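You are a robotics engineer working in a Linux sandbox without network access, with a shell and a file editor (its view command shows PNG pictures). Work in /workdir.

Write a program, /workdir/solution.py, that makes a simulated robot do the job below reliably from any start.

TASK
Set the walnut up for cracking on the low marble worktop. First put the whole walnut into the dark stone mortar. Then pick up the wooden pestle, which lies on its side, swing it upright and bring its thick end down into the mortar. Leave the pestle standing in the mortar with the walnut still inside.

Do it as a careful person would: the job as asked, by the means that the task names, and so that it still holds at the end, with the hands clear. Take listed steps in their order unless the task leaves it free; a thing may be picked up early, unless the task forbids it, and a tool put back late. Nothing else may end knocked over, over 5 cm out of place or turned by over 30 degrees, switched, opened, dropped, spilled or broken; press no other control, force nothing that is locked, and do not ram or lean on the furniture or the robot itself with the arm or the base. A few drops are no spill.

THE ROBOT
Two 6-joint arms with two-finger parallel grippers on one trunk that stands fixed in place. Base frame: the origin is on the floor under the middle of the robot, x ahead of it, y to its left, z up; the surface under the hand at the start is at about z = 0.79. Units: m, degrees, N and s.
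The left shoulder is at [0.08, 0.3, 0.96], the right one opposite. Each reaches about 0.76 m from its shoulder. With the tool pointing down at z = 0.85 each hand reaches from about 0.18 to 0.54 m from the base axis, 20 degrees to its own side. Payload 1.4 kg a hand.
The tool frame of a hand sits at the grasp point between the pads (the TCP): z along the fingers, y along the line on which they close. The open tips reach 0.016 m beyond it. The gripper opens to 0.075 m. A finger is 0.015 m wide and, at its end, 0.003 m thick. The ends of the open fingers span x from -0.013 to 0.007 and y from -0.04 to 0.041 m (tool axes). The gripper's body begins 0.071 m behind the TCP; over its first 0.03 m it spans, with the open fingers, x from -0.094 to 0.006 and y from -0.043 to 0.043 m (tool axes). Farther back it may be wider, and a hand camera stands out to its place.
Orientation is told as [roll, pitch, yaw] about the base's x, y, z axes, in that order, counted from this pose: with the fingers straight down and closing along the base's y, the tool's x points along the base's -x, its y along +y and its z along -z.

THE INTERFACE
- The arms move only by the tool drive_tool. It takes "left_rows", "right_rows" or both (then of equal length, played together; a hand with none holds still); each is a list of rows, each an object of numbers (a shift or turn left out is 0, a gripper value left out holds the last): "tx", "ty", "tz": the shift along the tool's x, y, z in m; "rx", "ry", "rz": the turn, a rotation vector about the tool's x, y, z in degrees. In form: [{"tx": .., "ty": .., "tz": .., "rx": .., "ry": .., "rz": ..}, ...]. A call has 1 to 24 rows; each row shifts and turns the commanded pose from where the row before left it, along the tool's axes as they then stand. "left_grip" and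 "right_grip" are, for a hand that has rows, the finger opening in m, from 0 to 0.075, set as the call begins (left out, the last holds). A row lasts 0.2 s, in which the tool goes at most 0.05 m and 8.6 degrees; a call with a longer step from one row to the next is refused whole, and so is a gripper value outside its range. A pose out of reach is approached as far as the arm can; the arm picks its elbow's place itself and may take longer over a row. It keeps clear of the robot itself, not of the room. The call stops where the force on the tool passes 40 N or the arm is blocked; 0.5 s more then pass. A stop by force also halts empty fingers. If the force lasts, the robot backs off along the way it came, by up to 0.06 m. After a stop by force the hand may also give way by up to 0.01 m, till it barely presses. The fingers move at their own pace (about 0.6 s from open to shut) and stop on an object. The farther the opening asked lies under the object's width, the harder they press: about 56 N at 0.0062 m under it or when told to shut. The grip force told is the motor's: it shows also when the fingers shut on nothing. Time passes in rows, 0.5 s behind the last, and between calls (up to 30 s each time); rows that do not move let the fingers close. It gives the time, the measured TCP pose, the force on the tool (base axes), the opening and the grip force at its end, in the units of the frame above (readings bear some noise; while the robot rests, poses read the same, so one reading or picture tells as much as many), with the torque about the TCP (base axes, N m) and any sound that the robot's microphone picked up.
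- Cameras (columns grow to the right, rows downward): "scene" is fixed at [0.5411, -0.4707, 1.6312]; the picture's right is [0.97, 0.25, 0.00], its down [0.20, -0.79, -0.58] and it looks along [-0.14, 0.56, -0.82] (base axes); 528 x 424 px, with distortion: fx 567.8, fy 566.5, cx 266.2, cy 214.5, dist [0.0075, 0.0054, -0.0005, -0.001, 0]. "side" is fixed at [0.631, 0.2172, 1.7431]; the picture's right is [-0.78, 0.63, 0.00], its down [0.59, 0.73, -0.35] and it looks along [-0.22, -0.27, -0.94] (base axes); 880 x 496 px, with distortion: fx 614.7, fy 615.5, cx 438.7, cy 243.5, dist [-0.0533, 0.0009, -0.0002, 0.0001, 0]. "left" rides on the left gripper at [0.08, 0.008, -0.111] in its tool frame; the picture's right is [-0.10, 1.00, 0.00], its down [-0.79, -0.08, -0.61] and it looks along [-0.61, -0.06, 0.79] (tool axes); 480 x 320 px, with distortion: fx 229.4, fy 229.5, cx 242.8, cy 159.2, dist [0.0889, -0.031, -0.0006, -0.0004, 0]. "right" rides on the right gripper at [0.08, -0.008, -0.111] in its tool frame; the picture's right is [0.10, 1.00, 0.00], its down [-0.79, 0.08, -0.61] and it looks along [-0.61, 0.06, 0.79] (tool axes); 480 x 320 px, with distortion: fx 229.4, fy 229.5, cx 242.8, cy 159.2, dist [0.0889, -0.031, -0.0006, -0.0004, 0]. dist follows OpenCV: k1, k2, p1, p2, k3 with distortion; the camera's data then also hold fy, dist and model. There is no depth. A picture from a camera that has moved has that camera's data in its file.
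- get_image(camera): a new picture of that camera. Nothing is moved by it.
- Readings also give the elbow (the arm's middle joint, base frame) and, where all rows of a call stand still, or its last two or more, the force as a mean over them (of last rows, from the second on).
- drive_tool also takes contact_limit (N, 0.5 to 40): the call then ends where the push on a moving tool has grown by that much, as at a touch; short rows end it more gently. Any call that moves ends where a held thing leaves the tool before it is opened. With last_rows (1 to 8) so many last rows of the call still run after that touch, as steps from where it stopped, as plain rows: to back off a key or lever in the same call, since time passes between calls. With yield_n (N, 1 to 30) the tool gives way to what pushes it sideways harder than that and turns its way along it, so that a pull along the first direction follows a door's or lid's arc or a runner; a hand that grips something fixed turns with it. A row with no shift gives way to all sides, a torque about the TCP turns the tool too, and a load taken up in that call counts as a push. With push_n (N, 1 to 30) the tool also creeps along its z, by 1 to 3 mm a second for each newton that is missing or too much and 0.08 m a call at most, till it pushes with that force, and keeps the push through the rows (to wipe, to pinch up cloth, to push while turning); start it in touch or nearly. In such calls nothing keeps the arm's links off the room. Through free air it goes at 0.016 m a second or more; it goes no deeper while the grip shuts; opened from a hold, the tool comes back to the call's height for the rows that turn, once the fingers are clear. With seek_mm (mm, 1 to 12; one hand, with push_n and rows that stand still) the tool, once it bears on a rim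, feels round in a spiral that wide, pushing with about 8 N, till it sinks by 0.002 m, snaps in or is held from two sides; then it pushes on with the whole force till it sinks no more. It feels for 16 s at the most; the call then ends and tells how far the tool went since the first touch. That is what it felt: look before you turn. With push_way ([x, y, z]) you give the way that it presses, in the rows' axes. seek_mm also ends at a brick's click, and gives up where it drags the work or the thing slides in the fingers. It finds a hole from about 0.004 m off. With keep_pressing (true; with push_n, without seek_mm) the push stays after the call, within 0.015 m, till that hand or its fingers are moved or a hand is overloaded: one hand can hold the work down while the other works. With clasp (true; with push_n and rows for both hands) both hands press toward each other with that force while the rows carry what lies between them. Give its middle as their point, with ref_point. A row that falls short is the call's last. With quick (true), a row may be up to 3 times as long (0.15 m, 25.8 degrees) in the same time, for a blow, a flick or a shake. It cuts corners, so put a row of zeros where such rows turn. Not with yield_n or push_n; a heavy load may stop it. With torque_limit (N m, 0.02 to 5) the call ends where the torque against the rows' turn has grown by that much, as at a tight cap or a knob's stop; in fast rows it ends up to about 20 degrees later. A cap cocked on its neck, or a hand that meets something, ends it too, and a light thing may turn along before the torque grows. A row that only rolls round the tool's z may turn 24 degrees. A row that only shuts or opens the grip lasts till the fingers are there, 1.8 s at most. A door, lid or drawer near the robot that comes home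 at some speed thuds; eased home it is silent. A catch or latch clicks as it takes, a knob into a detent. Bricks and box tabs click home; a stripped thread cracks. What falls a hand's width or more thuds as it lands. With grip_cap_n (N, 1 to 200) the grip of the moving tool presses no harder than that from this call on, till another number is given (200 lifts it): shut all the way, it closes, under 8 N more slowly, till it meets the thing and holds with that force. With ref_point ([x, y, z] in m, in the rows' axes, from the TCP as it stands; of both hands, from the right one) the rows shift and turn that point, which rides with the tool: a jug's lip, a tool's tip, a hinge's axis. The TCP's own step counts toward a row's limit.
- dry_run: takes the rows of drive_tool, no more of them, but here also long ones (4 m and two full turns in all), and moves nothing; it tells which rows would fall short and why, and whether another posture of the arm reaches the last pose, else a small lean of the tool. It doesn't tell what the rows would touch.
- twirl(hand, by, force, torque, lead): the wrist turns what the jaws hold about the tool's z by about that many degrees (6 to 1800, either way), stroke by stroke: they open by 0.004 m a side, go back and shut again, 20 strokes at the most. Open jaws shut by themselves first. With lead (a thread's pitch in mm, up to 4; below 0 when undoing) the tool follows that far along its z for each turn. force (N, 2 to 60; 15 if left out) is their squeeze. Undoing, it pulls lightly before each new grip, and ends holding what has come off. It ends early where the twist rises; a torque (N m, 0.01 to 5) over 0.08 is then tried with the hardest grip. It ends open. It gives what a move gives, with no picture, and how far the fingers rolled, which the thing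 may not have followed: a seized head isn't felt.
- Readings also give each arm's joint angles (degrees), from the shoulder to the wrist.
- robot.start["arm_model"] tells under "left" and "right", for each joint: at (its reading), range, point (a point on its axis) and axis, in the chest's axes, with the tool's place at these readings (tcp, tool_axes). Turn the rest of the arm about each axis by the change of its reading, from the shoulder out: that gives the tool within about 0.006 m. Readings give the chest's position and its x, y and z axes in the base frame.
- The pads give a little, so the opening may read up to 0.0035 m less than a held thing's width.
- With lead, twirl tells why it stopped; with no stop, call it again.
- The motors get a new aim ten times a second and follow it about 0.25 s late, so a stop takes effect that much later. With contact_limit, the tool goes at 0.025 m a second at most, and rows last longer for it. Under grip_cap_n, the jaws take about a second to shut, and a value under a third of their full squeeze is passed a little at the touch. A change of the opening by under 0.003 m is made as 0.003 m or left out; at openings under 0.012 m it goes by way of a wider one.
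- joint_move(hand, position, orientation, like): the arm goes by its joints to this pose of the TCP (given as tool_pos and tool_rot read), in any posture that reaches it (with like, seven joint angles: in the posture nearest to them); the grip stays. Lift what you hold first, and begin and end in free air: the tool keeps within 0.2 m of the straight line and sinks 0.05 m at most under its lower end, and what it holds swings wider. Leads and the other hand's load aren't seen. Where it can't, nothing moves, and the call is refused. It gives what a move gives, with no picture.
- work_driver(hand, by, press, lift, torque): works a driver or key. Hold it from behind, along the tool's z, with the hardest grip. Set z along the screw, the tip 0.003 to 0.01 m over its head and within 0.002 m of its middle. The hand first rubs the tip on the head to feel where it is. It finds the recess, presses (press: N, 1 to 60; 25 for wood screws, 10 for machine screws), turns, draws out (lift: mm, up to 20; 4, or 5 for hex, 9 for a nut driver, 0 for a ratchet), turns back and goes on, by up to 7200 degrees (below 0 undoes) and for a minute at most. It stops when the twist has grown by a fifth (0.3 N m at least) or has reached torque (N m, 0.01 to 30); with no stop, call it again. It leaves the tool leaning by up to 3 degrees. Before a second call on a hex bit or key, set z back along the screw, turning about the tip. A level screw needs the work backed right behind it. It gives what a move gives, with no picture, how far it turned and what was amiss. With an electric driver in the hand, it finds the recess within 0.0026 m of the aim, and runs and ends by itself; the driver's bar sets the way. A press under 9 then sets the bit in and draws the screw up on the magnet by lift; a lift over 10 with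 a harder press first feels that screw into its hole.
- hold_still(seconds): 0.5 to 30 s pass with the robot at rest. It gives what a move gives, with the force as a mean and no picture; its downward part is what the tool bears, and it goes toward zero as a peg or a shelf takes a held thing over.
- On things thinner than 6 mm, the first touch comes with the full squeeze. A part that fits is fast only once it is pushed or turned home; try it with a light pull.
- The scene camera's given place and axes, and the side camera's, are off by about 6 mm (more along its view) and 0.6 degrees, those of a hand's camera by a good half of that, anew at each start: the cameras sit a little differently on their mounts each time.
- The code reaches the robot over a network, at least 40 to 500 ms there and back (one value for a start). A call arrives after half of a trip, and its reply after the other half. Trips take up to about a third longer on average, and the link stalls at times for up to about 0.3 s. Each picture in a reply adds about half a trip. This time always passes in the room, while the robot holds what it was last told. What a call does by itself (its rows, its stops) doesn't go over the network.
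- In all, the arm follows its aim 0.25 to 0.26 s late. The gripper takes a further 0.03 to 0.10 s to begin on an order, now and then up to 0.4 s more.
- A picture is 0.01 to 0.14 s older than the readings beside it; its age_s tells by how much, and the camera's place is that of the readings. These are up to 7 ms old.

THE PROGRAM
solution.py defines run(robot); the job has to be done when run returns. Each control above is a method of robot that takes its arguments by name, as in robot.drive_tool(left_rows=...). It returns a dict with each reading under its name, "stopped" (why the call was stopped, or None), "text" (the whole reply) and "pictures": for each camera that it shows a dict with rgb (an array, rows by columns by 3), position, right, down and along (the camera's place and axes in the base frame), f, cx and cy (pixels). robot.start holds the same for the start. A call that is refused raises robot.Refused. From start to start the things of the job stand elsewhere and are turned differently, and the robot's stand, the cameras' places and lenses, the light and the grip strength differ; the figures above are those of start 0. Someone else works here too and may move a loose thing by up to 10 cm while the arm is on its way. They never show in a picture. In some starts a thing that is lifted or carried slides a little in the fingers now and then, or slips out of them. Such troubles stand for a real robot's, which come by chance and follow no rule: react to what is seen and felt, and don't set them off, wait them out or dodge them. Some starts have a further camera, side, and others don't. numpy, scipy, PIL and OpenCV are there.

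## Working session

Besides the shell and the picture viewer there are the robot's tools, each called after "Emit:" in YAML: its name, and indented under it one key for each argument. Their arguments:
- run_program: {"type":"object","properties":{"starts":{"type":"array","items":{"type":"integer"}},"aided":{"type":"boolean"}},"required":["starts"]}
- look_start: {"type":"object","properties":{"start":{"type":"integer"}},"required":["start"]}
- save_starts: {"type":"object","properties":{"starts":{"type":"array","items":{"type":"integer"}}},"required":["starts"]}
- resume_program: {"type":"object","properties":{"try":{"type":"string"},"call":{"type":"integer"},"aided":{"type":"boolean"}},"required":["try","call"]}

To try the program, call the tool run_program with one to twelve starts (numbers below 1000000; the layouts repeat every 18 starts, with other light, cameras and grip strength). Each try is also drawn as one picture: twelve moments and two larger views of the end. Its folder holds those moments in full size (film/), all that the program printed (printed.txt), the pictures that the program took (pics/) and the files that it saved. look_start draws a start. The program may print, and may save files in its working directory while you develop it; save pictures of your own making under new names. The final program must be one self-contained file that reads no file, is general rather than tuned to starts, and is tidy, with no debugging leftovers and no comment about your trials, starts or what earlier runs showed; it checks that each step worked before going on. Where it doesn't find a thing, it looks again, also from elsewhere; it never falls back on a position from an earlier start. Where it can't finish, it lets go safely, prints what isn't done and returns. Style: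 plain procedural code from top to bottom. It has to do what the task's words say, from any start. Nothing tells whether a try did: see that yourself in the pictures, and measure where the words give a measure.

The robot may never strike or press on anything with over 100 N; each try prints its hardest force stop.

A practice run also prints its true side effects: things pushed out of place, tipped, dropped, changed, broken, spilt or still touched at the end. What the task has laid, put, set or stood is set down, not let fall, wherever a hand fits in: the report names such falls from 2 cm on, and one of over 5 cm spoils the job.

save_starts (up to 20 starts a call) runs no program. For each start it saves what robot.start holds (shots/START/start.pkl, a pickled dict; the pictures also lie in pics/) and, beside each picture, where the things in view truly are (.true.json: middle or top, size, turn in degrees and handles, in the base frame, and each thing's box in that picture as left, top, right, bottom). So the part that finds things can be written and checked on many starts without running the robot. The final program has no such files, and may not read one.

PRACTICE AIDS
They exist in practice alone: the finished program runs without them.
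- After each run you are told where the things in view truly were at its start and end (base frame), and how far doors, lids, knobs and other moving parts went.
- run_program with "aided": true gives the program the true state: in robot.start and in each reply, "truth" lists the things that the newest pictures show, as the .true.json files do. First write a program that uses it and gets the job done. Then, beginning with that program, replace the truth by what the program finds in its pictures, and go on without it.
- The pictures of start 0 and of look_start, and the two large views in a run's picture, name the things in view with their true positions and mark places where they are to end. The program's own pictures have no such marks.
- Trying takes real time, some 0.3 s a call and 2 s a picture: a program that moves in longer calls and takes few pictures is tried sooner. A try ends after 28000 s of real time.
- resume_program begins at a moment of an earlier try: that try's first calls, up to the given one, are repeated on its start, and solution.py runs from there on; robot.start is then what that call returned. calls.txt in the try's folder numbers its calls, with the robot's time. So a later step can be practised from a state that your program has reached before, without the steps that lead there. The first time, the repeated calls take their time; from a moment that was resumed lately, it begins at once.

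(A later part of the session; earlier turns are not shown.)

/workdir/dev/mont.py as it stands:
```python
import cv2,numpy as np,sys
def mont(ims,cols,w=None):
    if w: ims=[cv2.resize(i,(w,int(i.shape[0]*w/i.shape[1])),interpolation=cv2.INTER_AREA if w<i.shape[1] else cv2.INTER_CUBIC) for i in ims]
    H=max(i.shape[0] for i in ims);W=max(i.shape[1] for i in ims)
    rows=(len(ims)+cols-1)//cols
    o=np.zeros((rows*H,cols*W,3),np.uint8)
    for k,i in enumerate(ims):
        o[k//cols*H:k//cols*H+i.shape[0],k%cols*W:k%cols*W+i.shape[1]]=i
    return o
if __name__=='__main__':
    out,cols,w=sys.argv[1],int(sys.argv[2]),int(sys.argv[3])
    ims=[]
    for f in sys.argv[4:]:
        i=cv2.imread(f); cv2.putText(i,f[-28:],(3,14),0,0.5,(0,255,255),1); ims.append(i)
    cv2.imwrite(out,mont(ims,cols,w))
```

View /workdir/dev/a.png

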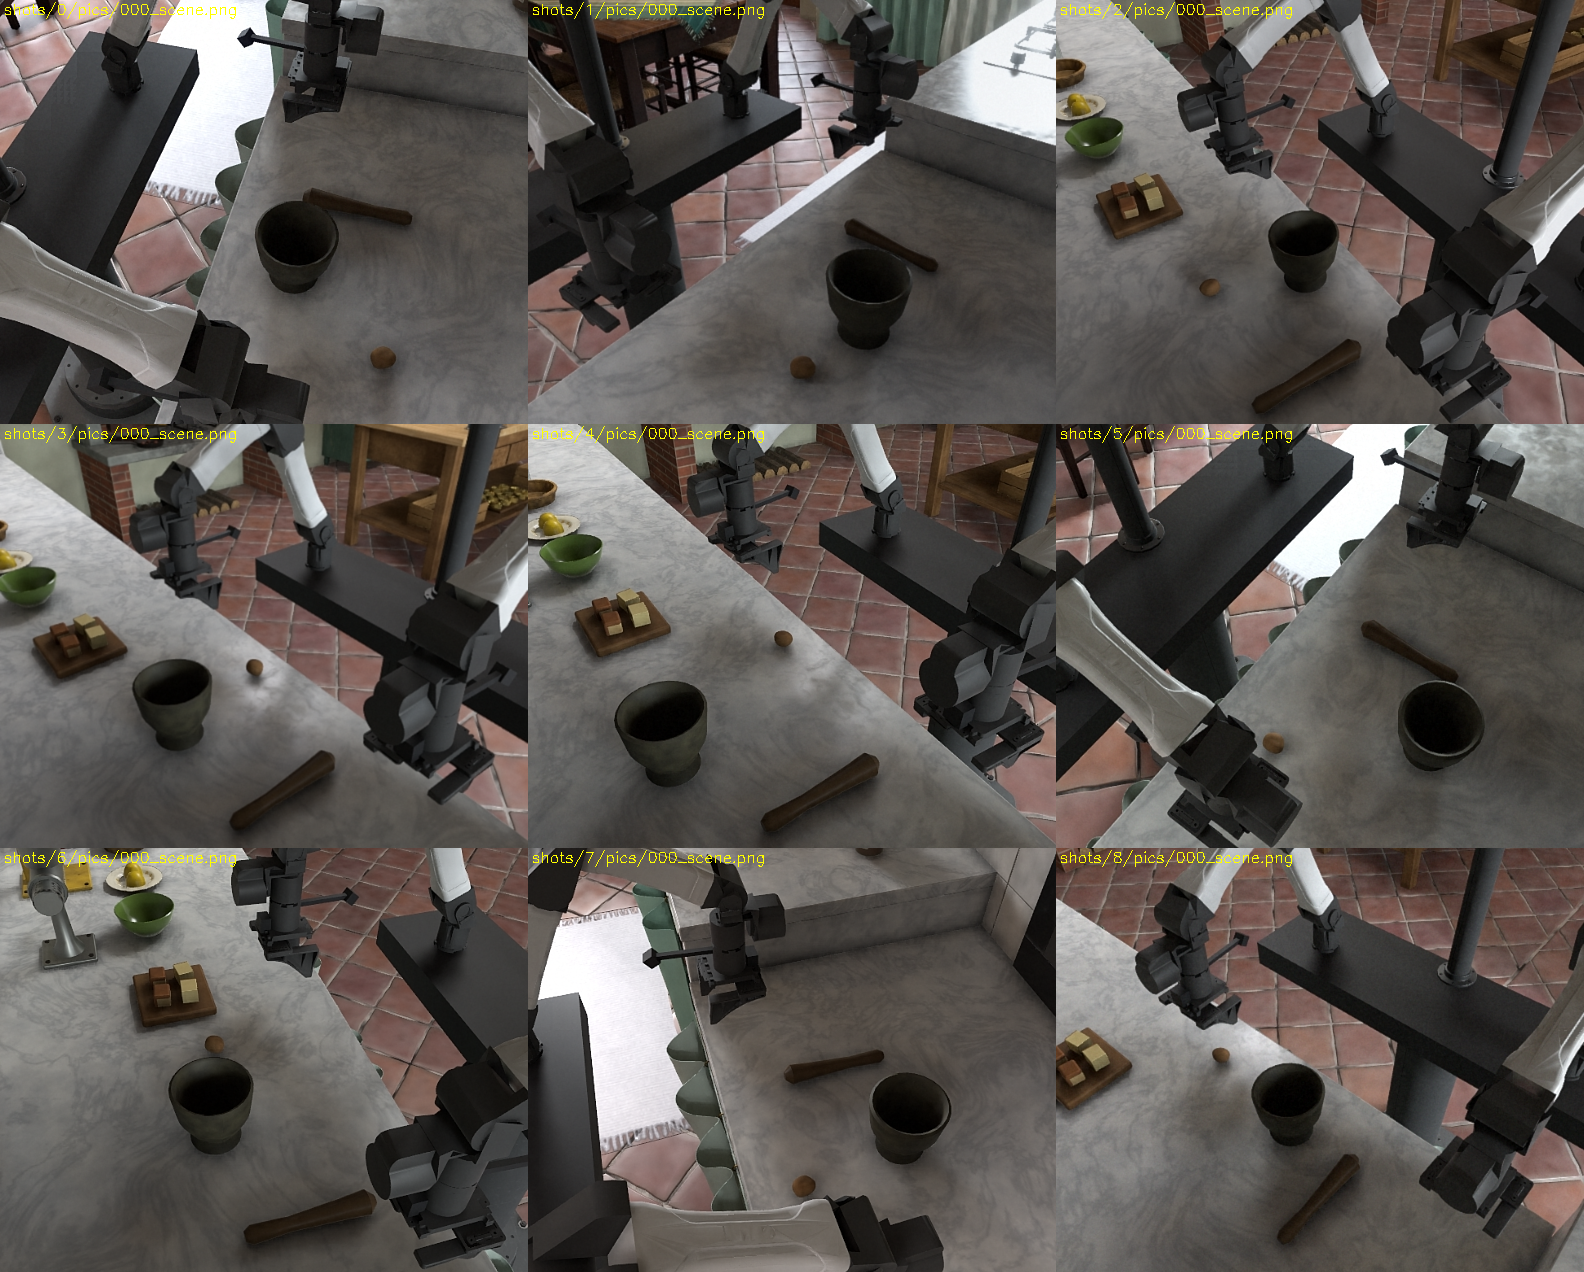

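View /workdir/dev/b.png

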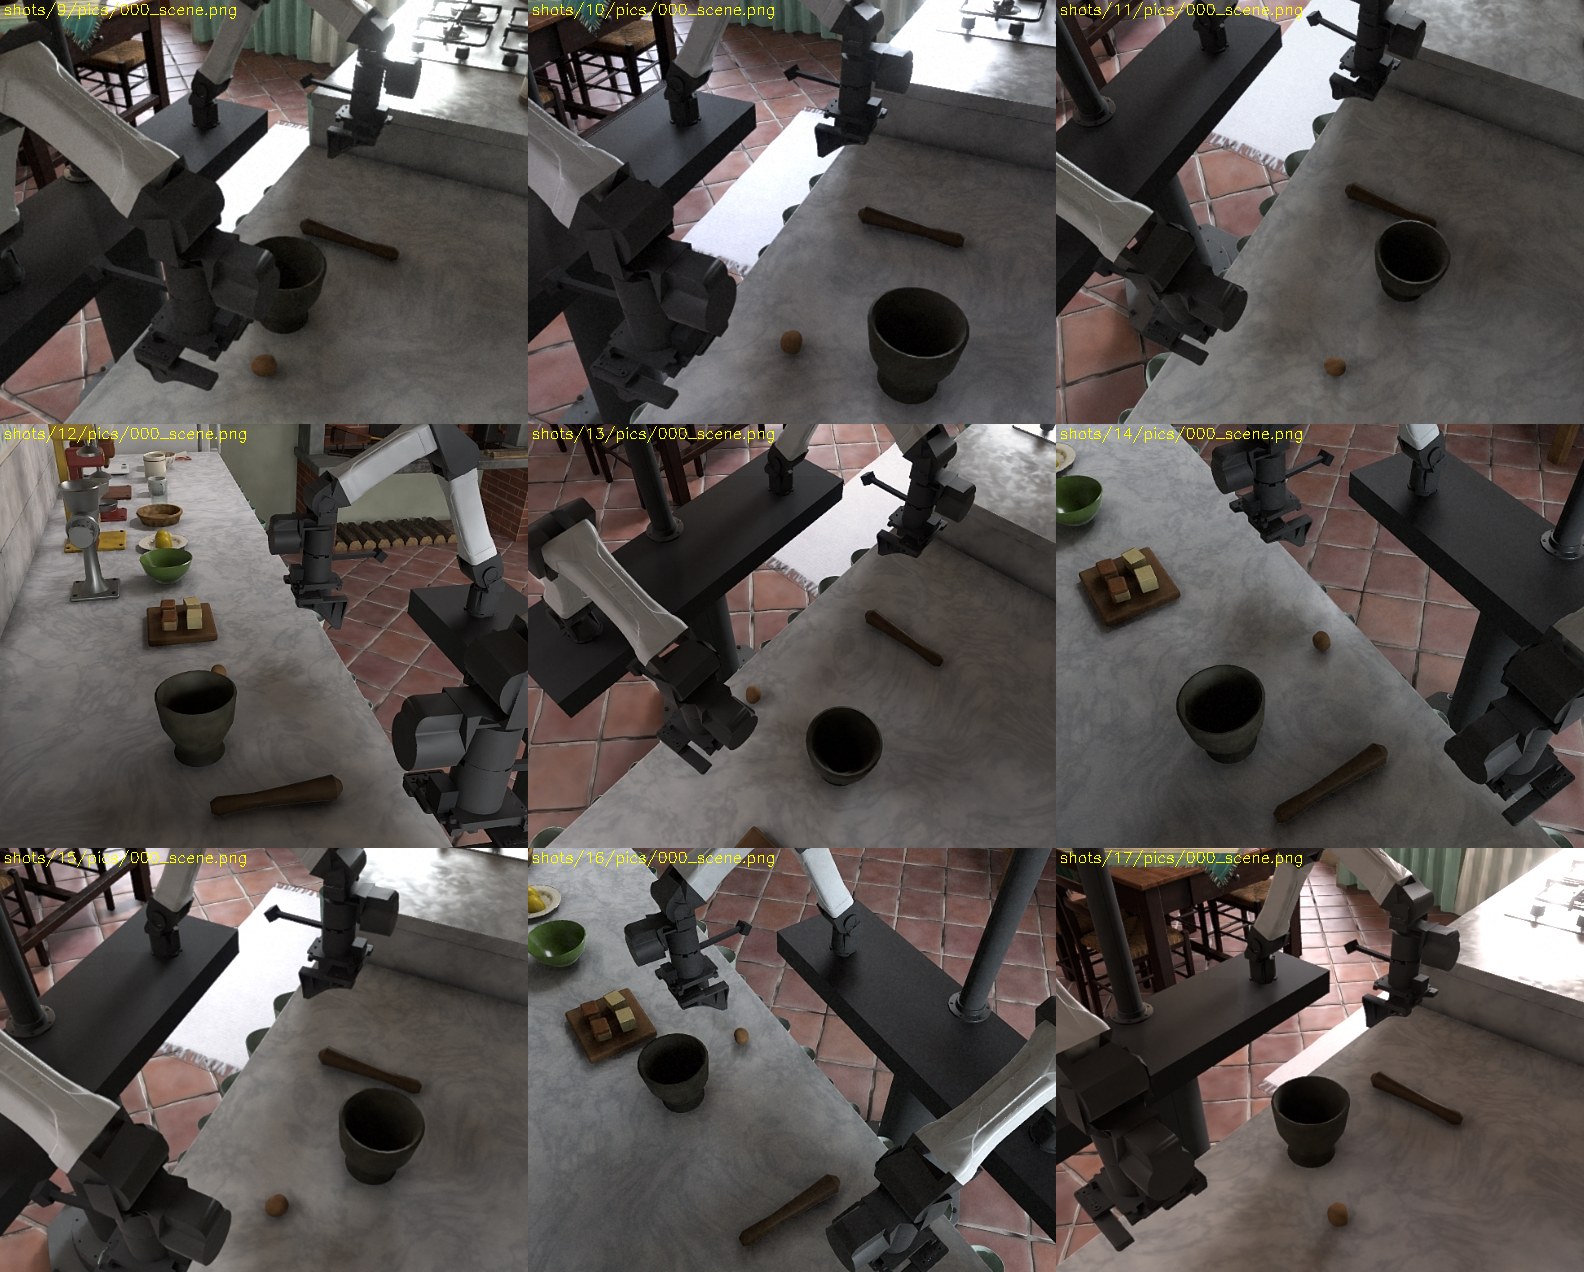

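View /workdir/dev/c.png

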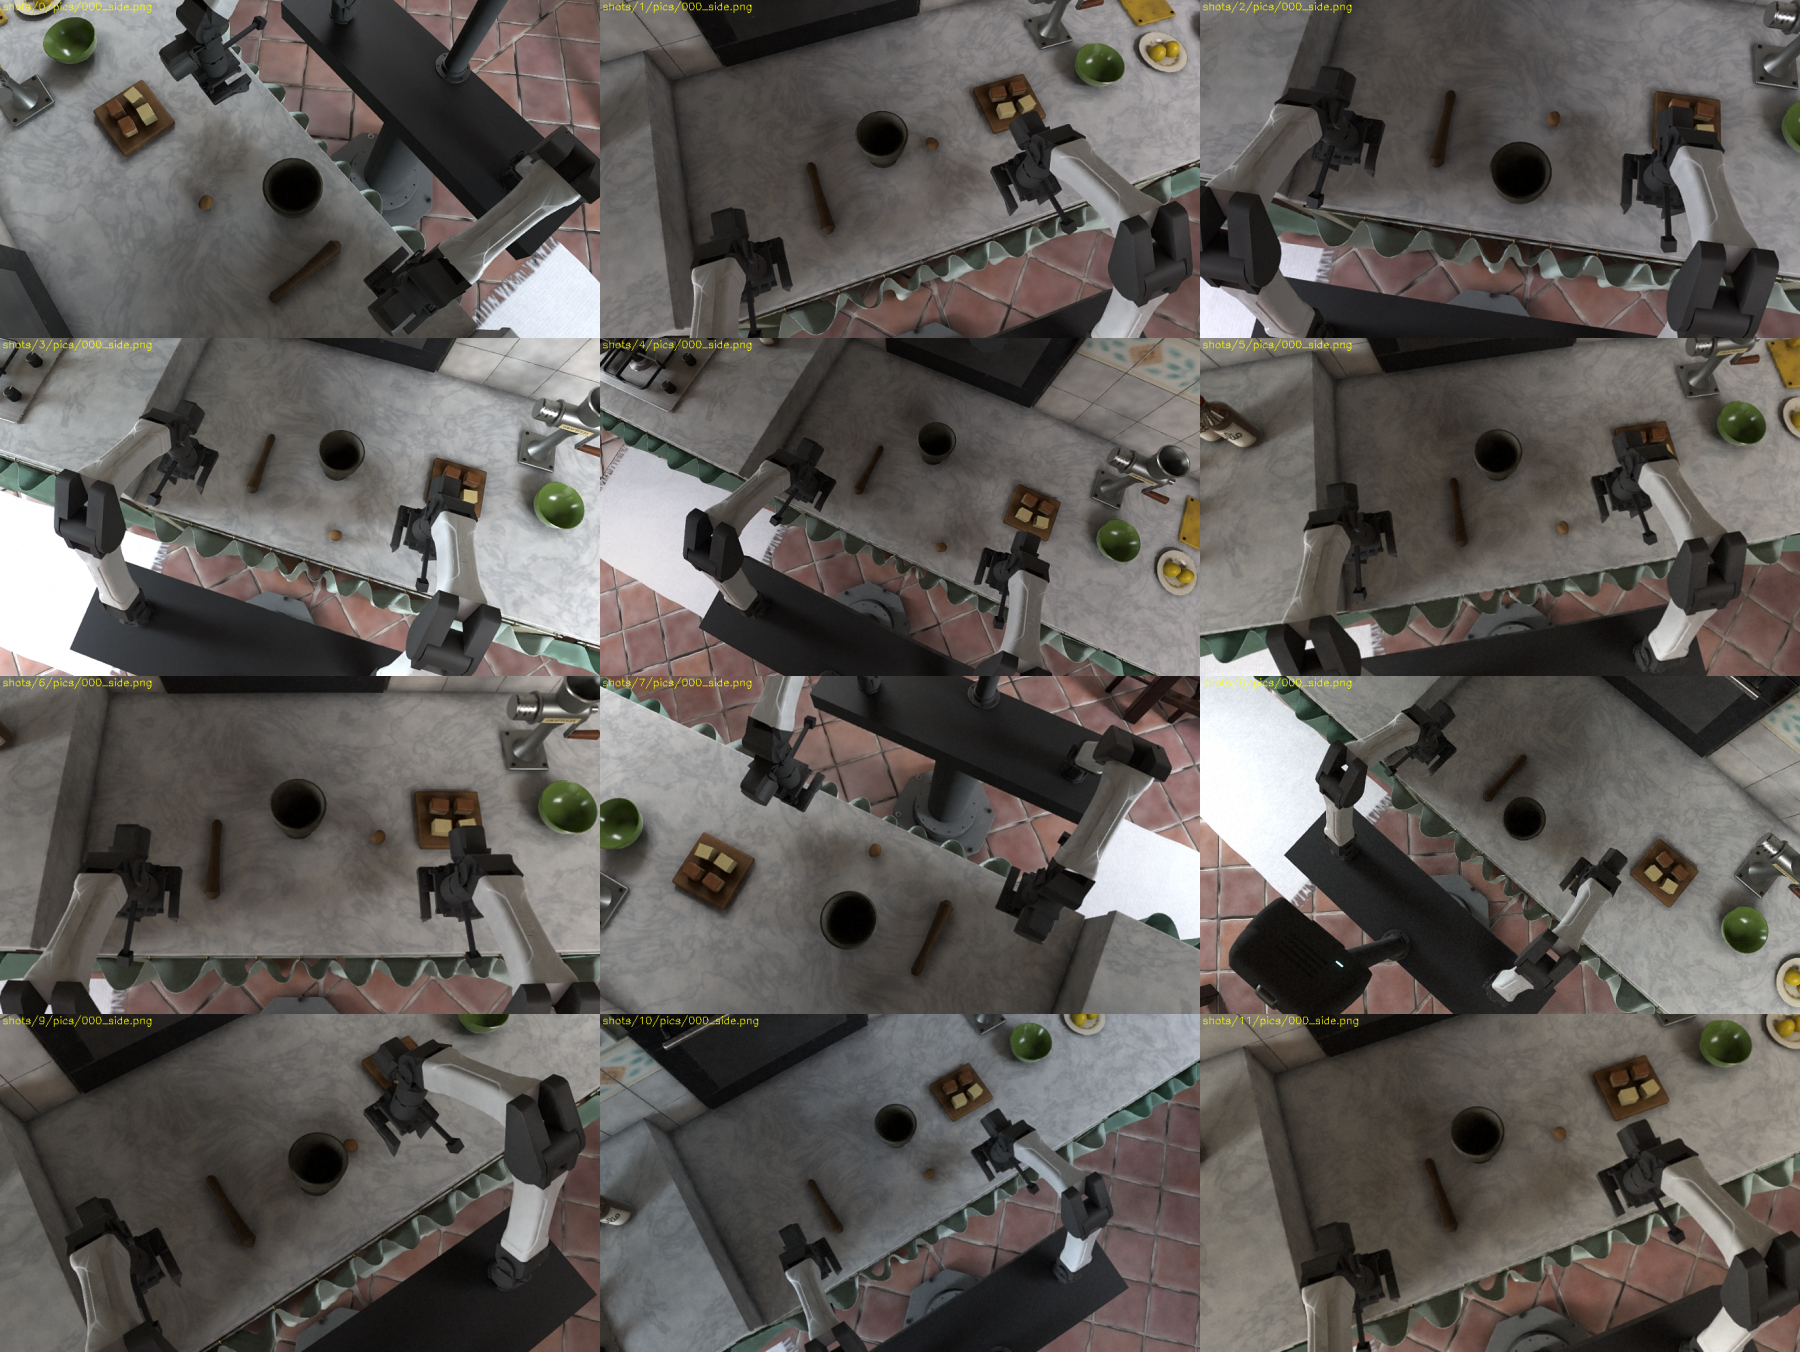

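```bash
cd /workdir && cat > dev/crop.py <<'E'
import cv2,json,sys,numpy as np
sys.path.insert(0,'dev')
from mont import mont
ims=[]
for i,c in [(12,'scene'),(4,'scene'),(10,'scene'),(6,'side'),(9,'side'),(3,'scene')]:
    im=cv2.imread(f'shots/{i}/pics/000_{c}.png'); T=json.load(open(f'shots/{i}/pics/000_{c}.true.json'))['things']
    for n in ['stone mortar','pestle']:
        b=[t for t in T if t['name']==n][0]['box']; cx,cy=(b[0]+b[2])//2,(b[1]+b[3])//2
        p=cv2.copyMakeBorder(im,80,80,80,80,0)[cy+5:cy+155,cx+5:cx+155]
        p=(255*(p/255.)**0.55).astype(np.uint8)
        ims.append(cv2.resize(p,None,fx=3,fy=3,interpolation=cv2.INTER_CUBIC))
cv2.imwrite('dev/a.png',mont(ims,4))
E
python3 dev/crop.py
```

```text
(no output)
```

View /workdir/dev/a.png

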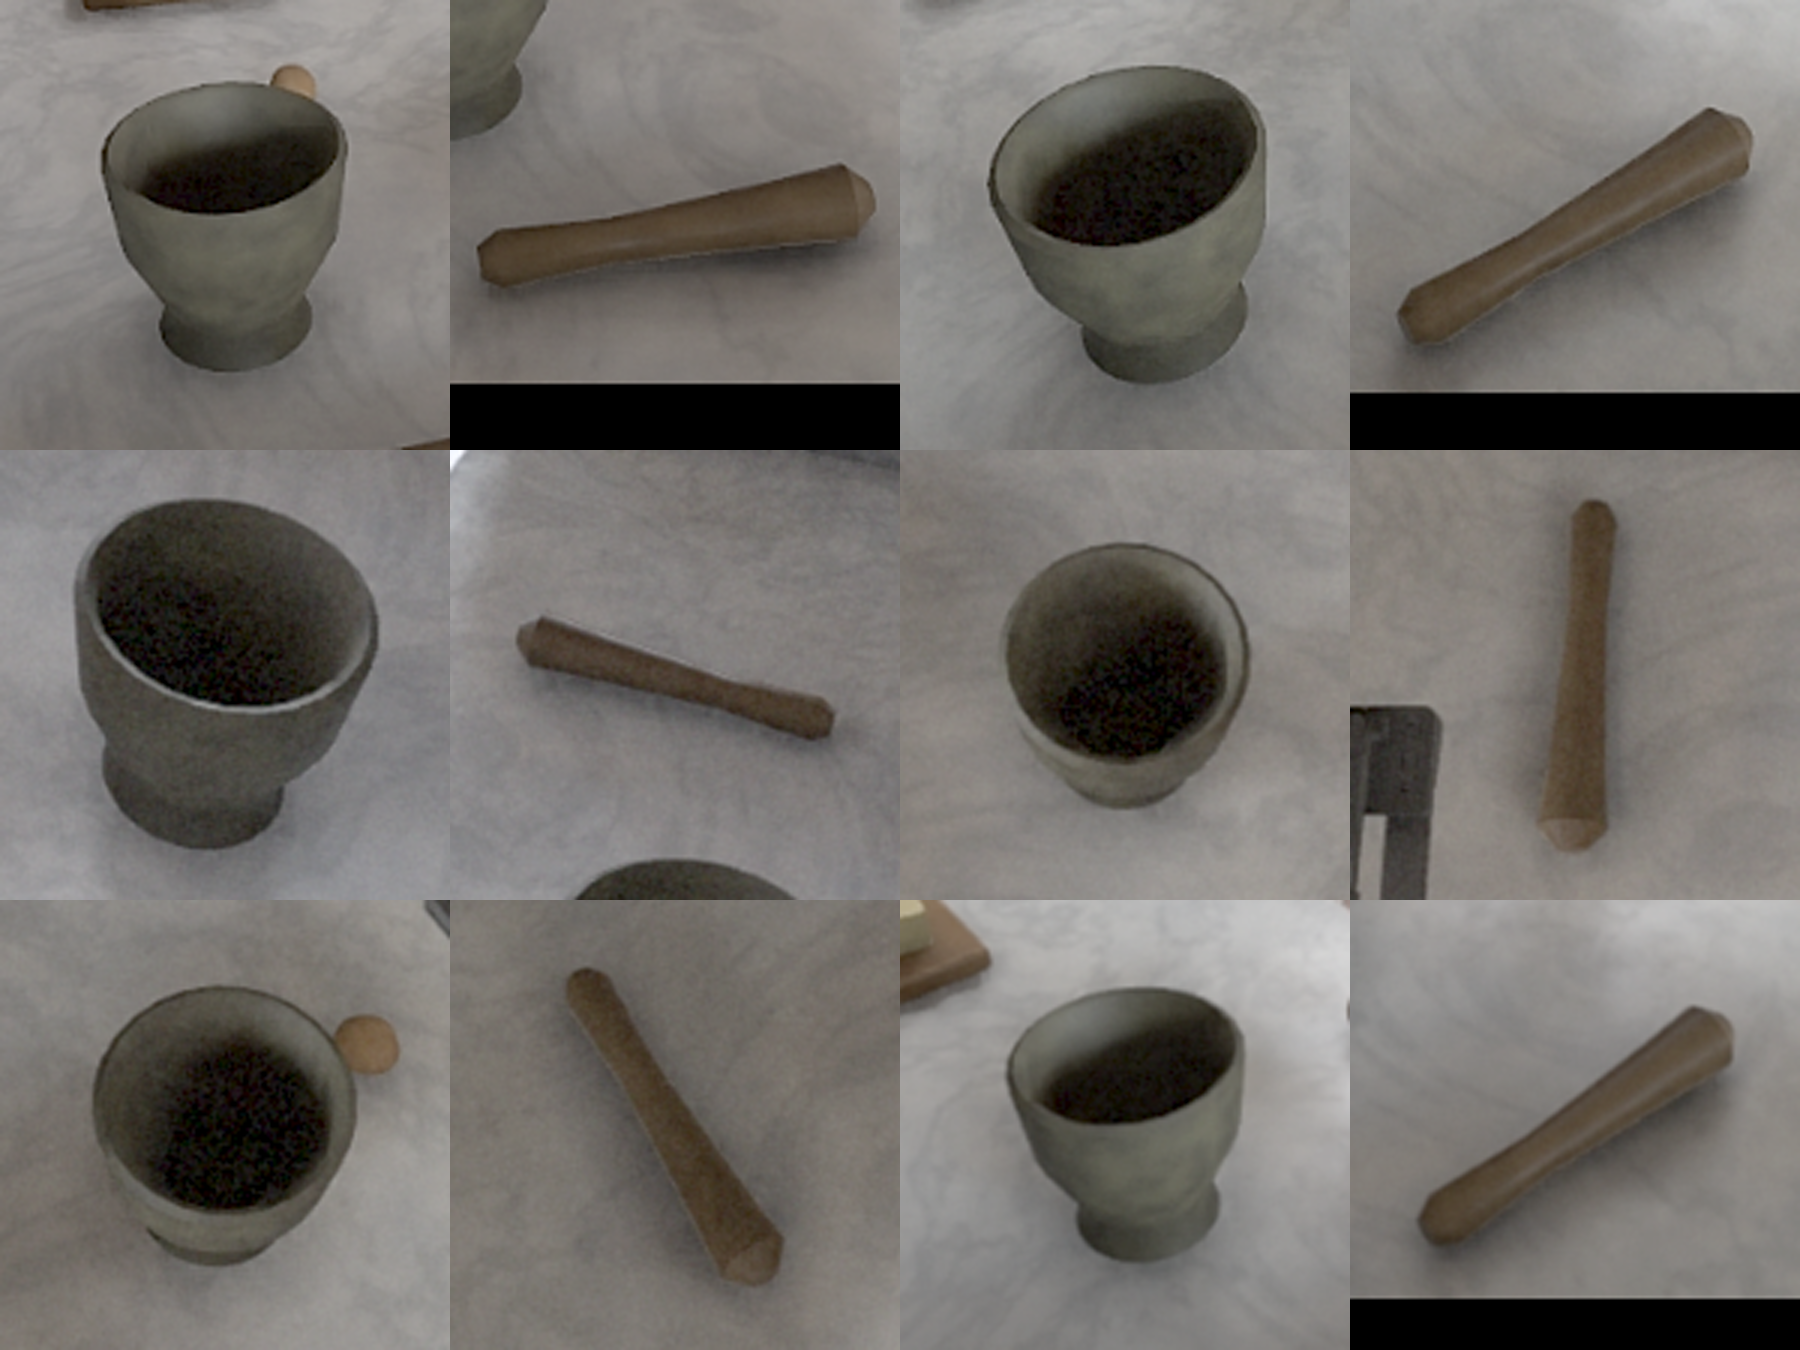

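Emit:
save_starts:
  starts: [18,19,20,21,22,23,24,25,26,27,28,29,30,31,32,33,34,35]

```text
shots/18: start.pkl, pics/000_scene.true.json, pics/000_right.true.json, pics/000_left.true.json, pics/000_side.true.json
shots/19: start.pkl, pics/000_scene.true.json, pics/000_right.true.json, pics/000_left.true.json, pics/000_side.true.json
shots/20: start.pkl, pics/000_scene.true.json, pics/000_right.true.json, pics/000_left.true.json, pics/000_side.true.json
shots/21: start.pkl, pics/000_scene.true.json, pics/000_right.true.json, pics/000_left.true.json, pics/000_side.true.json
shots/22: start.pkl, pics/000_scene.true.json, pics/000_right.true.json, pics/000_left.true.json, pics/000_side.true.json
shots/23: start.pkl, pics/000_scene.true.json, pics/000_right.true.json, pics/000_left.true.json, pics/000_side.true.json
shots/24: start.pkl, pics/000_scene.true.json, pics/000_right.true.json, pics/000_left.true.json, pics/000_side.true.json
shots/25: start.pkl, pics/000_scene.true.json, pics/000_right.true.json, pics/000_left.true.json, pics/000_side.true.json
shots/26: start.pkl, pics/000_scene.true.json, pics/000_right.true.json, pics/000_left.true.json, pics/000_side.true.json
shots/27: start.pkl, pics/000_scene.true.json, pics/000_right.true.json, pics/000_left.true.json, pics/000_side.true.json
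shots/28: start.pkl, pics/000_scene.true.json, pics/000_right.true.json, pics/000_left.true.json, pics/000_side.true.json
shots/29: start.pkl, pics/000_scene.true.json, pics/000_right.true.json, pics/000_left.true.json, pics/000_side.true.json
shots/30: start.pkl, pics/000_scene.true.json, pics/000_right.true.json, pics/000_left.true.json, pics/000_side.true.json
shots/31: start.pkl, pics/000_scene.true.json, pics/000_right.true.json, pics/000_left.true.json, pics/000_side.true.json
shots/32: start.pkl, pics/000_scene.true.json, pics/000_right.true.json, pics/000_left.true.json, pics/000_side.true.json
shots/33: start.pkl, pics/000_scene.true.json, pics/000_right.true.json, pics/000_left.true.json, pics/000_side.true.json
shots/34: start.pkl, pics/000_scene.true.json, pics/000_right.true.json, pics/000_left.true.json, pics/000_side.true.json
shots/35: start.pkl, pics/000_scene.true.json, pics/000_right.true.json, pics/000_left.true.json, pics/000_side.true.json
```

```bash
cd /workdir && cat > dev/util.py <<'E'
import json,glob,pickle,numpy as np,cv2
def load(i):
    s=pickle.load(open(f'/workdir/shots/{i}/start.pkl','rb'))
    T={}
    for f in glob.glob(f'/workdir/shots/{i}/pics/*.true.json'):
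        for t in json.load(open(f))['things']: T[t['name']]=t
    return s,T
E
python3 -c "
import sys; sys.path.insert(0,'dev')
from util import *
for i in range(18,36):
    s,T=load(i); s0,T0=load(i-18)
    print(i,[np.abs(np.array(T[n]['centre'])-T0[n]['centre']).max().round(3) for n in ['walnut','stone mortar','pestle']], s['pictures']['scene']['position'],s0['pictures']['scene']['position'],s['pictures']['scene']['rgb'].shape,s['pictures']['scene']['f'],s['pictures']['left']['f'],s['pictures']['left']['rgb'].shape)
"
cat > dev/kin.py <<'E'
import numpy as np
from scipy.spatial.transform import Rotation as Rot
DOWN=np.diag([-1.,1.,-1.])
def tool_pose(r,hand):
    return np.array(r[hand+'_tool_pos'],float), Rot.from_euler('xyz',r[hand+'_tool_rot'],degrees=True).as_matrix()@DOWN
def rows_between(p0,R0,p1,R1,step=0.035,turn=7.0):
    rv=Rot.from_matrix(R0.T@R1).as_rotvec()
    n=int(max(1,np.ceil(np.linalg.norm(p1-p0)/step),np.ceil(np.degrees(np.linalg.norm(rv))/turn)))
    rows=[];R=R0
    for k in range(n):
        t=R.T@(p1-p0)/n; r=np.degrees(rv/n)
        rows.append(dict(zip(['tx','ty','tz','rx','ry','rz'],map(float,[*t,*r]))))
        R=R@Rot.from_rotvec(rv/n).as_matrix()
    return rows
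def ori(yaw,pitch,roll=0):
    return Rot.from_euler('ZYZ',[yaw,-pitch,roll],degrees=True).as_matrix()@DOWN
E
cat > solution.py <<'E'
import sys,pickle,numpy as np
sys.path.insert(0,'/workdir/dev')
from kin import *
def run(robot):
    log=[]; S={'r':robot.start}
    def go(hand,p,R,grip=None,fix=1):
        p=np.array(p,float)
        for it in range(1+fix):
            p0,R0=tool_pose(S['r'],hand)
            rows=rows_between(p0,R0,p,R)
            for k in range(0,len(rows),24):
                kw={hand+'_rows':rows[k:k+24]}
                if grip is not None: kw[hand+'_grip']=grip
                S['r']=robot.drive_tool(**kw)
            p1,R1=tool_pose(S['r'],hand)
            print(hand,it,'err mm',np.round((p1-p)*1e3,1),np.round(Rot.from_matrix(R1@R.T).as_rotvec(degrees=True),1),S['r'][hand+'_ft_force'],S['r']['stopped'],S['r'][hand+'_joint angles'],list(S['r']['pictures']))
    def snap(*cams):
        for c in cams:
            r=robot.get_image(camera=c); log.append((c,r,S['r']))
    go('right',[0.45,-0.15,1.05],ori(0,0),fix=2)
    print(S['r']['text'])
    for k in range(3):
        S['r']=robot.drive_tool(right_rows=[{}]); print(S['r']['right_tool_pos'],S['r']['right_tool_rot'],S['r']['t'])
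    snap('right'); print(log[-1][1].keys(), log[-1][1]['text'])
    go('right',[0.62,-0.05,1.1],ori(20,90))
    snap('scene','side')
    go('right',[0.62,-0.05,1.1],ori(20,90,90))
    snap('scene','side')
    go('right',[0.62,-0.05,1.1],ori(20,90,90),grip=0.03,fix=0)
    snap('scene','side','right')
    go('right',[0.62,-0.05,1.1],ori(20,90,0),fix=0)
    snap('scene','side')
    go('right',[0.62,-0.05,1.1],ori(20,90,-90))
    snap('scene','side')
    go('right',[0.62,-0.05,1.1],ori(20,90,-90),grip=0.075,fix=0)
    snap('scene','side')
    go('right',[0.62,-0.05,1.1],ori(20,90,0),fix=0)
    go('right',[0.58,-0.14,0.92],ori(15,30))
    snap('scene','side','right')
    go('right',[0.45,-0.02,1.02],ori(35,10))
    snap('scene','side','right')
    go('left',[0.55,0.2,0.95],ori(-5,20))
    snap('scene','side','left')
    pickle.dump(log,open('log.pkl','wb'))
E
```

```text
18 [np.float64(0.0), np.float64(0.0), np.float64(0.0)] [0.8366 0.4231 1.5361] [ 0.5411 -0.4707  1.6312] (424, 528, 3) 476.6 229.4 (320, 480, 3)
19 [np.float64(0.0), np.float64(0.0), np.float64(0.0)] [ 0.79   -0.6453  1.4385] [ 0.9576 -0.5454  1.4406] (424, 528, 3) 533.6 229.4 (320, 480, 3)
20 [np.float64(0.0), np.float64(0.0), np.float64(0.0)] [0.7796 0.3775 1.598 ] [0.753  0.5044 1.5079] (424, 528, 3) 452.2 229.4 (320, 480, 3)
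21 [np.float64(0.0), np.float64(0.0), np.float64(0.0)] [0.8033 0.2758 1.6422] [0.8621 0.5083 1.4124] (424, 528, 3) 486.6 229.4 (320, 480, 3)
22 [np.float64(0.0), np.float64(0.0), np.float64(0.0)] [0.7104 0.5424 1.5707] [0.8835 0.5707 1.435 ] (424, 528, 3) 560.6 229.4 (320, 480, 3)
23 [np.float64(0.0), np.float64(0.0), np.float64(0.0)] [0.3042 0.461  1.6347] [ 0.6513 -0.4062  1.6478] (424, 528, 3) 567.8 229.4 (320, 480, 3)
24 [np.float64(0.0), np.float64(0.0), np.float64(0.0)] [ 0.5915 -0.5413  1.5937] [0.7262 0.5639 1.5336] (424, 528, 3) 523.7 229.4 (320, 480, 3)
25 [np.float64(0.0), np.float64(0.0), np.float64(0.0)] [0.8735 0.5063 1.4675] [ 0.3276 -0.4714  1.6268] (424, 528, 3) 509.9 229.4 (320, 480, 3)
26 [np.float64(0.0), np.float64(0.0), np.float64(0.0)] [0.2134 0.4359 1.6591] [0.8401 0.3499 1.6044] (424, 528, 3) 457.6 229.4 (320, 480, 3)
27 [np.float64(0.0), np.float64(0.0), np.float64(0.0)] [ 0.6752 -0.3961  1.6344] [ 0.682  -0.6054  1.4242] (424, 528, 3) 516.2 229.4 (320, 480, 3)
28 [np.float64(0.0), np.float64(0.0), np.float64(0.0)] [ 0.4768 -0.4907  1.6452] [ 0.7489 -0.6192  1.4515] (424, 528, 3) 567.8 229.4 (320, 480, 3)
29 [np.float64(0.0), np.float64(0.0), np.float64(0.0)] [0.6599 0.6725 1.4636] [ 0.7281 -0.4607  1.6616] (424, 528, 3) 567.8 229.4 (320, 480, 3)
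30 [np.float64(0.0), np.float64(0.0), np.float64(0.0)] [ 0.5852 -0.4911  1.6651] [0.7399 0.6803 1.4207] (424, 528, 3) 567.8 229.4 (320, 480, 3)
31 [np.float64(0.0), np.float64(0.0), np.float64(0.0)] [0.8464 0.36   1.6305] [ 0.7489 -0.431   1.6439] (424, 528, 3) 505.8 229.4 (320, 480, 3)
32 [np.float64(0.0), np.float64(0.0), np.float64(0.0)] [ 0.8548 -0.5941  1.3963] [0.8134 0.452  1.582 ] (424, 528, 3) 567.8 229.4 (320, 480, 3)
33 [np.float64(0.0), np.float64(0.0), np.float64(0.0)] [ 0.1735 -0.3686  1.6305] [ 0.6747 -0.5133  1.5829] (424, 528, 3) 567.8 229.4 (320, 480, 3)
34 [np.float64(0.0), np.float64(0.0), np.float64(0.0)] [0.7581 0.2896 1.6844] [0.6882 0.4237 1.6468] (424, 528, 3) 496.7 229.4 (320, 480, 3)
35 [np.float64(0.0), np.float64(0.0), np.float64(0.0)] [-0.0408 -0.5332  1.9018] [ 0.8728 -0.4882  1.4508] (424, 528, 3) 567.8 229.4 (320, 480, 3)
```

Emit:
run_program:
  starts: [0]
  aided: true

```text
start 0: the program ran to its end; ended at 39 s after 45 calls; force stops 0; side effects: none; picture: runs/003_start0/film.png
truly, at the start (base frame, m): walnut middle [0.633, -0.116, 0.806], turned 31.0 degrees; stone mortar middle [0.469, 0.004, 0.848], turned -8.0 degrees; pestle middle [0.55, 0.15, 0.807], turned 0.0 degrees; curtain ring middle [0.332, 0.176, 0.7], slid to 0.0 (shut 0.0, open 0.159); pecorino piece middle [0.62, -0.39, 0.825], turned -96.0 degrees; curtain ring middle [0.332, -0.14, 0.7], slid to 0.0 (shut 0.0, open 0.399); pecorino piece middle [0.62, -0.45, 0.825], turned -82.0 degrees; wooden board middle [0.65, -0.42, 0.8], turned -90.0 degrees; dry bread crust middle [0.675, -0.39, 0.825], turned -98.0 degrees; curtain ring middle [0.332, 0.055, 0.7], slid to 0.0 (shut 0.0, open 0.239); dry bread crust middle [0.675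, -0.45, 0.825], turned -95.0 degrees
truly, at the end (base frame, m): walnut middle [0.633, -0.116, 0.806], turned 31.0 degrees; stone mortar middle [0.469, 0.004, 0.848], turned -8.0 degrees; pestle middle [0.55, 0.15, 0.807], turned 0.0 degrees; pecorino piece middle [0.62, -0.39, 0.825], turned -96.0 degrees; dry bread crust middle [0.675, -0.39, 0.825], turned -98.0 degrees; wooden board middle [0.65, -0.42, 0.8], turned -90.0 degrees; pecorino piece middle [0.62, -0.45, 0.825], turned -82.0 degrees; dry bread crust middle [0.675, -0.45, 0.825], turned -95.0 degrees
truly, parts that move: curtain ring slides from 0 (shut) to 159 (open) mm: 0 at the start, 0 to 0 on the way, 0 at the end; curtain ring slides from 0 (shut) to 399 (open) mm: 0 at the start, 0 to 0 on the way, 0 at the end; curtain ring slides from 0 (shut) to 239 (open) mm: 0 at the start, 0 to 0 on the way, 0 at the end; oven door turns from 0 (shut) to 88 (open) degrees: -0 at the start, -0 to -0 on the way, -0 at the end
joint angles: [12.4, 35.5, 0.0, 55.9, 87.5, 89.5, 12.1]
right_elbow: [0.2291, -0.263, 1.1751]
right hand out of reach, approached as far as the arm can: row 1 (row 1: joint 4 at its end (1 is at the shoulder); short by 0.027 m and 1.0 degrees)
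right joints allow a turn about the tool's z of: [110.0, -130.0]
chest position: [0.0001, -0.0002, 0.9598]
chest axes: [[1.0, 0.0, 0.0], [0.0, 1.0, 0.0], [0.0, 0.0, 1.0]]
[0.4303, -0.2072, 0.988] [0.8, -1.1, 0.3] 4.0
[0.4303, -0.2072, 0.988] [0.8, -1.0, 0.3] 5.0
[0.4303, -0.2072, 0.988] [0.8, -1.0, 0.3] 5.8
dict_keys(['stopped', 'text', 'taken', 'truth', 'pictures']) taken
right 0 err mm [-0.5 -1.4  2.7] [ 0.   0.3 -0.7] [-4.7, -2.7, -0.1] None [25.7, 23.8, 0.0, 92.2, -25.8, 96.3, 0.2] []
right 1 err mm [1.  1.4 0.1] [ 0. -0. -0.] [-2.3, -1.0, 1.1] None [25.7, 24.4, 0.0, 92.3, -26.7, 95.7, 0.0] []
right 0 err mm [-0.2 -0.2  0.8] [ 0.  -0.4  0.6] [0.0, -0.1, 2.9] None [30.9, 28.2, 0.0, 97.3, -36.0, 100.3, -90.1] []
right 1 err mm [-0.8 -0.1 -0.9] [-0.1 -0.1  0. ] [-3.7, -2.8, 1.0] None [31.2, 28.3, 0.0, 97.3, -35.7, 101.2, -90.1] []
right 0 err mm [ 0.6  0.  -2.9] [-0.2  0.2 -0. ] [-2.8, -3.0, 0.2] None [31.1, 28.5, 0.0, 97.0, -35.2, 101.1, -90.0] []
right 0 err mm [  2.3   3.8 -15.2] [-1.3  1.3 -0.1] [-2.4, -0.8, -2.5] None [26.0, 25.7, 0.0, 92.5, -26.5, 96.1, -0.6] []
right 0 err mm [-1.9  0.3 18.2] [ 0.6 -1.3 -0. ] [-1.9, 0.0, 1.9] None [20.0, 25.3, 0.0, 98.5, -35.2, 90.0, 90.1] []
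right 1 err mm [-0.1 -1.   0.8] [ 0.4 -0.2 -0. ] [-4.0, -1.1, 2.0] None [19.8, 26.5, 0.0, 99.8, -36.7, 89.9, 90.3] []
right 0 err mm [-0.4 -0.2 -0.3] [ 0.3  0.  -0. ] [0.0, -0.1, 1.1] None [19.9, 26.6, 0.0, 99.8, -36.5, 89.9, 90.3] []
right 0 err mm [  0.9  -1.6 -18.5] [-0.5  1.6 -0.1] [-5.0, -1.3, -2.9] None [25.3, 25.1, 0.0, 93.9, -27.3, 95.4, 0.2] []
right 0 err mm [ 0.3  0.8 13.8] [ 0.3 -1.6  0. ] [2.9, 1.7, 0.9] None [17.4, 44.2, 0.0, 56.7, 47.4, 91.3, 2.0] []
right 1 err mm [ 0.6 -0.7 -1. ] [-0.1 -0.  -0.1] [-3.7, -0.4, 0.8] None [17.3, 46.1, 0.0, 56.3, 47.6, 91.3, 1.9] []
right 0 err mm [ 58.1 -48.3 -45.5] [ 4.  -8.1 -8.6] [-5.4, -2.1, -2.6] None [27.6, 57.9, 0.0, 18.6, 84.5, 91.0, 1.0] []
right 1 err mm [ 57.3 -44.8 -43.6] [ 4.4 -8.5 -8.2] [1.1, 0.3, -1.2] None [28.0, 57.9, 0.0, 18.1, 84.5, 91.0, 1.0] []
left 0 err mm [-6.5 -0.1  6.7] [-0.1 -0.3 -0.1] [-11.7, 2.6, -3.2] None [11.9, 44.3, 0.0, 48.4, 67.1, 92.2, 6.4] []
left 1 err mm [ 0.  -1.4 -2.2] [-0.1  0.  -0.1] [0.9, 0.7, 0.2] None [11.9, 46.6, 0.0, 46.3, 67.2, 92.2, 6.4] []
```

```bash
cd /workdir; ls runs/003_start0 runs/003_start0/pics; head -30 runs/003_start0/printed.txt; cat runs/003_start0/calls.txt | head -20
```

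```text
runs/003_start0:
calls.txt
film
film.png
log.pkl
pics
printed.txt
solution.py

runs/003_start0/pics:
000_left.json
000_left.png
000_right.json
000_right.png
000_scene.json
000_scene.png
000_side.json
000_side.png
008_right.json
008_right.png
011_scene.json
011_scene.png
012_side.json
012_side.png
015_scene.json
015_scene.png
016_side.json
016_side.png
018_scene.json
018_scene.png
019_side.json
019_side.png
020_right.json
020_right.png
022_scene.json
022_scene.png
023_side.json
023_side.png
026_scene.json
026_scene.png
027_side.json
027_side.png
029_scene.json
029_scene.png
030_side.json
030_side.png
035_scene.json
035_scene.png
036_side.json
036_side.png
037_right.json
037_right.png
040_scene.json
040_scene.png
041_side.json
041_side.png
042_right.json
042_right.png
045_scene.json
045_scene.png
046_side.json
046_side.png
047_left.json
047_left.png
right 0 err mm [-21.  -59.8 -62.6] [ 0.9 -0.8  0.3] [-7.0, -0.9, -1.9] None [12.1, 35.2, 0.0, 56.5, 87.4, 89.3, 11.8] []
right 1 err mm [-20.5 -58.7 -62.1] [ 0.9 -0.7  0.2] [-4.6, -1.6, -3.0] None [12.2, 35.5, 0.0, 55.9, 87.7, 89.3, 12.0] []
right 2 err mm [-19.6 -57.2 -61.8] [ 0.8 -1.1  0.3] [3.1, 0.2, 2.6] None [12.4, 35.5, 0.0, 55.9, 87.5, 89.5, 12.1] []
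t: 3.2
left_tool_pos: [0.3972, 0.3029, 0.886]
left_tool_rot: [0.3, -0.1, 0.1]
left_ft_force: [-0.6, -0.1, 0.8]
left_ft_torque: [-0.02, -0.01, 0.0]
left_finger_gap: 0.0749
left_gripper_force: 0.1
left_joint angles: [-0.3, 26.6, 0.0, 93.1, 60.1, 90.3, -0.2]
left_elbow: [0.1981, 0.301, 1.196]
right_tool_pos: [0.4304, -0.2072, 0.9882]
right_tool_rot: [0.8, -1.1, 0.3]
right_ft_force: [3.1, 0.2, 2.6]
right_ft_torque: [0.02, -0.02, 0.02]
right_finger_gap: 0.0749
right_gripper_force: 0.0
right_joint angles: [12.4, 35.5, 0.0, 55.9, 87.5, 89.5, 12.1]
right_elbow: [0.2291, -0.263, 1.1751]
right hand out of reach, approached as far as the arm can: row 1 (row 1: joint 4 at its end (1 is at the shoulder); short by 0.027 m and 1.0 degrees)
right joints allow a turn about the tool's z of: [110.0, -130.0]
chest position: [0.0001, -0.0002, 0.9598]
chest axes: [[1.0, 0.0, 0.0], [0.0, 1.0, 0.0], [0.0, 0.0, 1.0]]
[0.4303, -0.2072, 0.988] [0.8, -1.1, 0.3] 4.0
[0.4303, -0.2072, 0.988] [0.8, -1.0, 0.3] 5.0
[0.4303, -0.2072, 0.988] [0.8, -1.0, 0.3] 5.8
dict_keys(['stopped', 'text', 'taken', 'truth', 'pictures']) taken
right 0 err mm [-0.5 -1.4  2.7] [ 0.   0.3 -0.7] [-4.7, -2.7, -0.1] None [25.7, 23.8, 0.0, 92.2, -25.8, 96.3, 0.2] []
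right 1 err mm [1.  1.4 0.1] [ 0. -0. -0.] [-2.3, -1.0, 1.1] None [25.7, 24.4, 0.0, 92.3, -26.7, 95.7, 0.0] []
1 1.6 s drive_tool
2 2.4 s drive_tool
3 3.2 s drive_tool
4 4.0 s drive_tool
5 5.0 s drive_tool
6 5.8 s drive_tool
7 5.8 s get_image
8 9.1 s drive_tool
9 10.0 s drive_tool
10 10.1 s get_image
11 10.3 s get_image
12 13.5 s drive_tool
13 14.3 s drive_tool
14 14.4 s get_image
15 14.6 s get_image
16 16.0 s drive_tool
17 16.1 s get_image
18 16.2 s get_image
19 16.4 s get_image
20 19.6 s drive_tool
```

```bash
cd /workdir && cat >> dev/kin.py <<'E'
import cv2
def project(cam,P):
    P=np.asarray(P,float)
    M=np.array([cam['right'],cam['down'],cam['along']])
    q=(P-cam['position'])@M.T
    x,y=q[...,0]/q[...,2],q[...,1]/q[...,2]
    k1,k2,p1,p2,k3=cam.get('dist',np.zeros(5))
    r2=x*x+y*y; g=1+r2*(k1+r2*(k2+r2*k3))
    return np.stack([cam['f']*(x*g+2*p1*x*y+p2*(r2+2*x*x))+cam['cx'],cam.get('fy',cam['f'])*(y*g+p1*(r2+2*y*y)+2*p2*x*y)+cam['cy']],-1)
E
cat > dev/grip.py <<'E'
import sys,pickle; sys.path.insert(0,'dev')
from kin import *; from mont import mont
log=pickle.load(open('runs/003_start0/log.pkl','rb'))
ims=[]
# rectify side view on the tool plane that faces the camera
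def rect(cam,p,R,ax,off):
    z=np.arange(-0.27,0.04,0.0005); a=np.arange(-0.14,0.14,0.0005)
    Z,A=np.meshgrid(z,a)
    P=np.zeros(Z.shape+(3,)); P[...,2]=Z; P[...,ax]=A; P[...,1-ax]=off
    uv=project(cam,p+P@R.T).astype(np.float32)
    im=cv2.remap(cam['rgb'][...,::-1].copy(),uv[...,0],uv[...,1],cv2.INTER_CUBIC)
    im=(255*(im/255.)**0.5).astype(np.uint8)
    for v in np.arange(-0.26,0.04,0.02):
        x=int(round((v+0.27)/0.0005)); cv2.line(im,(x,0),(x,8),(0,255,255)); cv2.putText(im,'%d'%round(v*100),(x-10,22),0,0.35,(0,255,255))
        for w in np.arange(-0.12,0.14,0.02): cv2.circle(im,(x,int(round((w+0.14)/0.0005))),1,(0,255,255) if abs(v)>1e-6 and abs(w)>1e-6 else (0,0,255),-1)
    for w in np.arange(-0.12,0.14,0.02): cv2.putText(im,'%d'%round(w*100),(0,int((w+0.14)/0.0005)+4),0,0.35,(0,255,255))
    return im
sides=[(r['pictures']['side'],s) for c,r,s in log if c=='side']
for k,ax,off in [(0,1,-0.05),(3,1,-0.05),(1,0,0),(2,0,0),(4,0,0),(5,0,0)]:
    cam,s=sides[k]; p,R=tool_pose(s,'right'); v=R.T@(cam['position']-p); print(k,(v/np.linalg.norm(v)).round(2))
    ims.append(rect(cam,p,R,ax,off))
cv2.imwrite('dev/a.png',mont(ims,3))
E
python3 dev/grip.py; cd runs/003_start0/pics; python3 /workdir/dev/mont.py /workdir/dev/b.png 3 528 008_right.png 020_right.png 037_right.png 042_right.png 047_left.png 035_scene.png 011_scene.png 015_scene.png 045_scene.png
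```

```text
0 [-0.92  0.35  0.14]
3 [-0.94  0.33  0.11]
1 [-0.35 -0.92  0.15]
2 [-0.35 -0.93  0.14]
4 [0.36 0.92 0.15]
5 [0.36 0.92 0.15]
```

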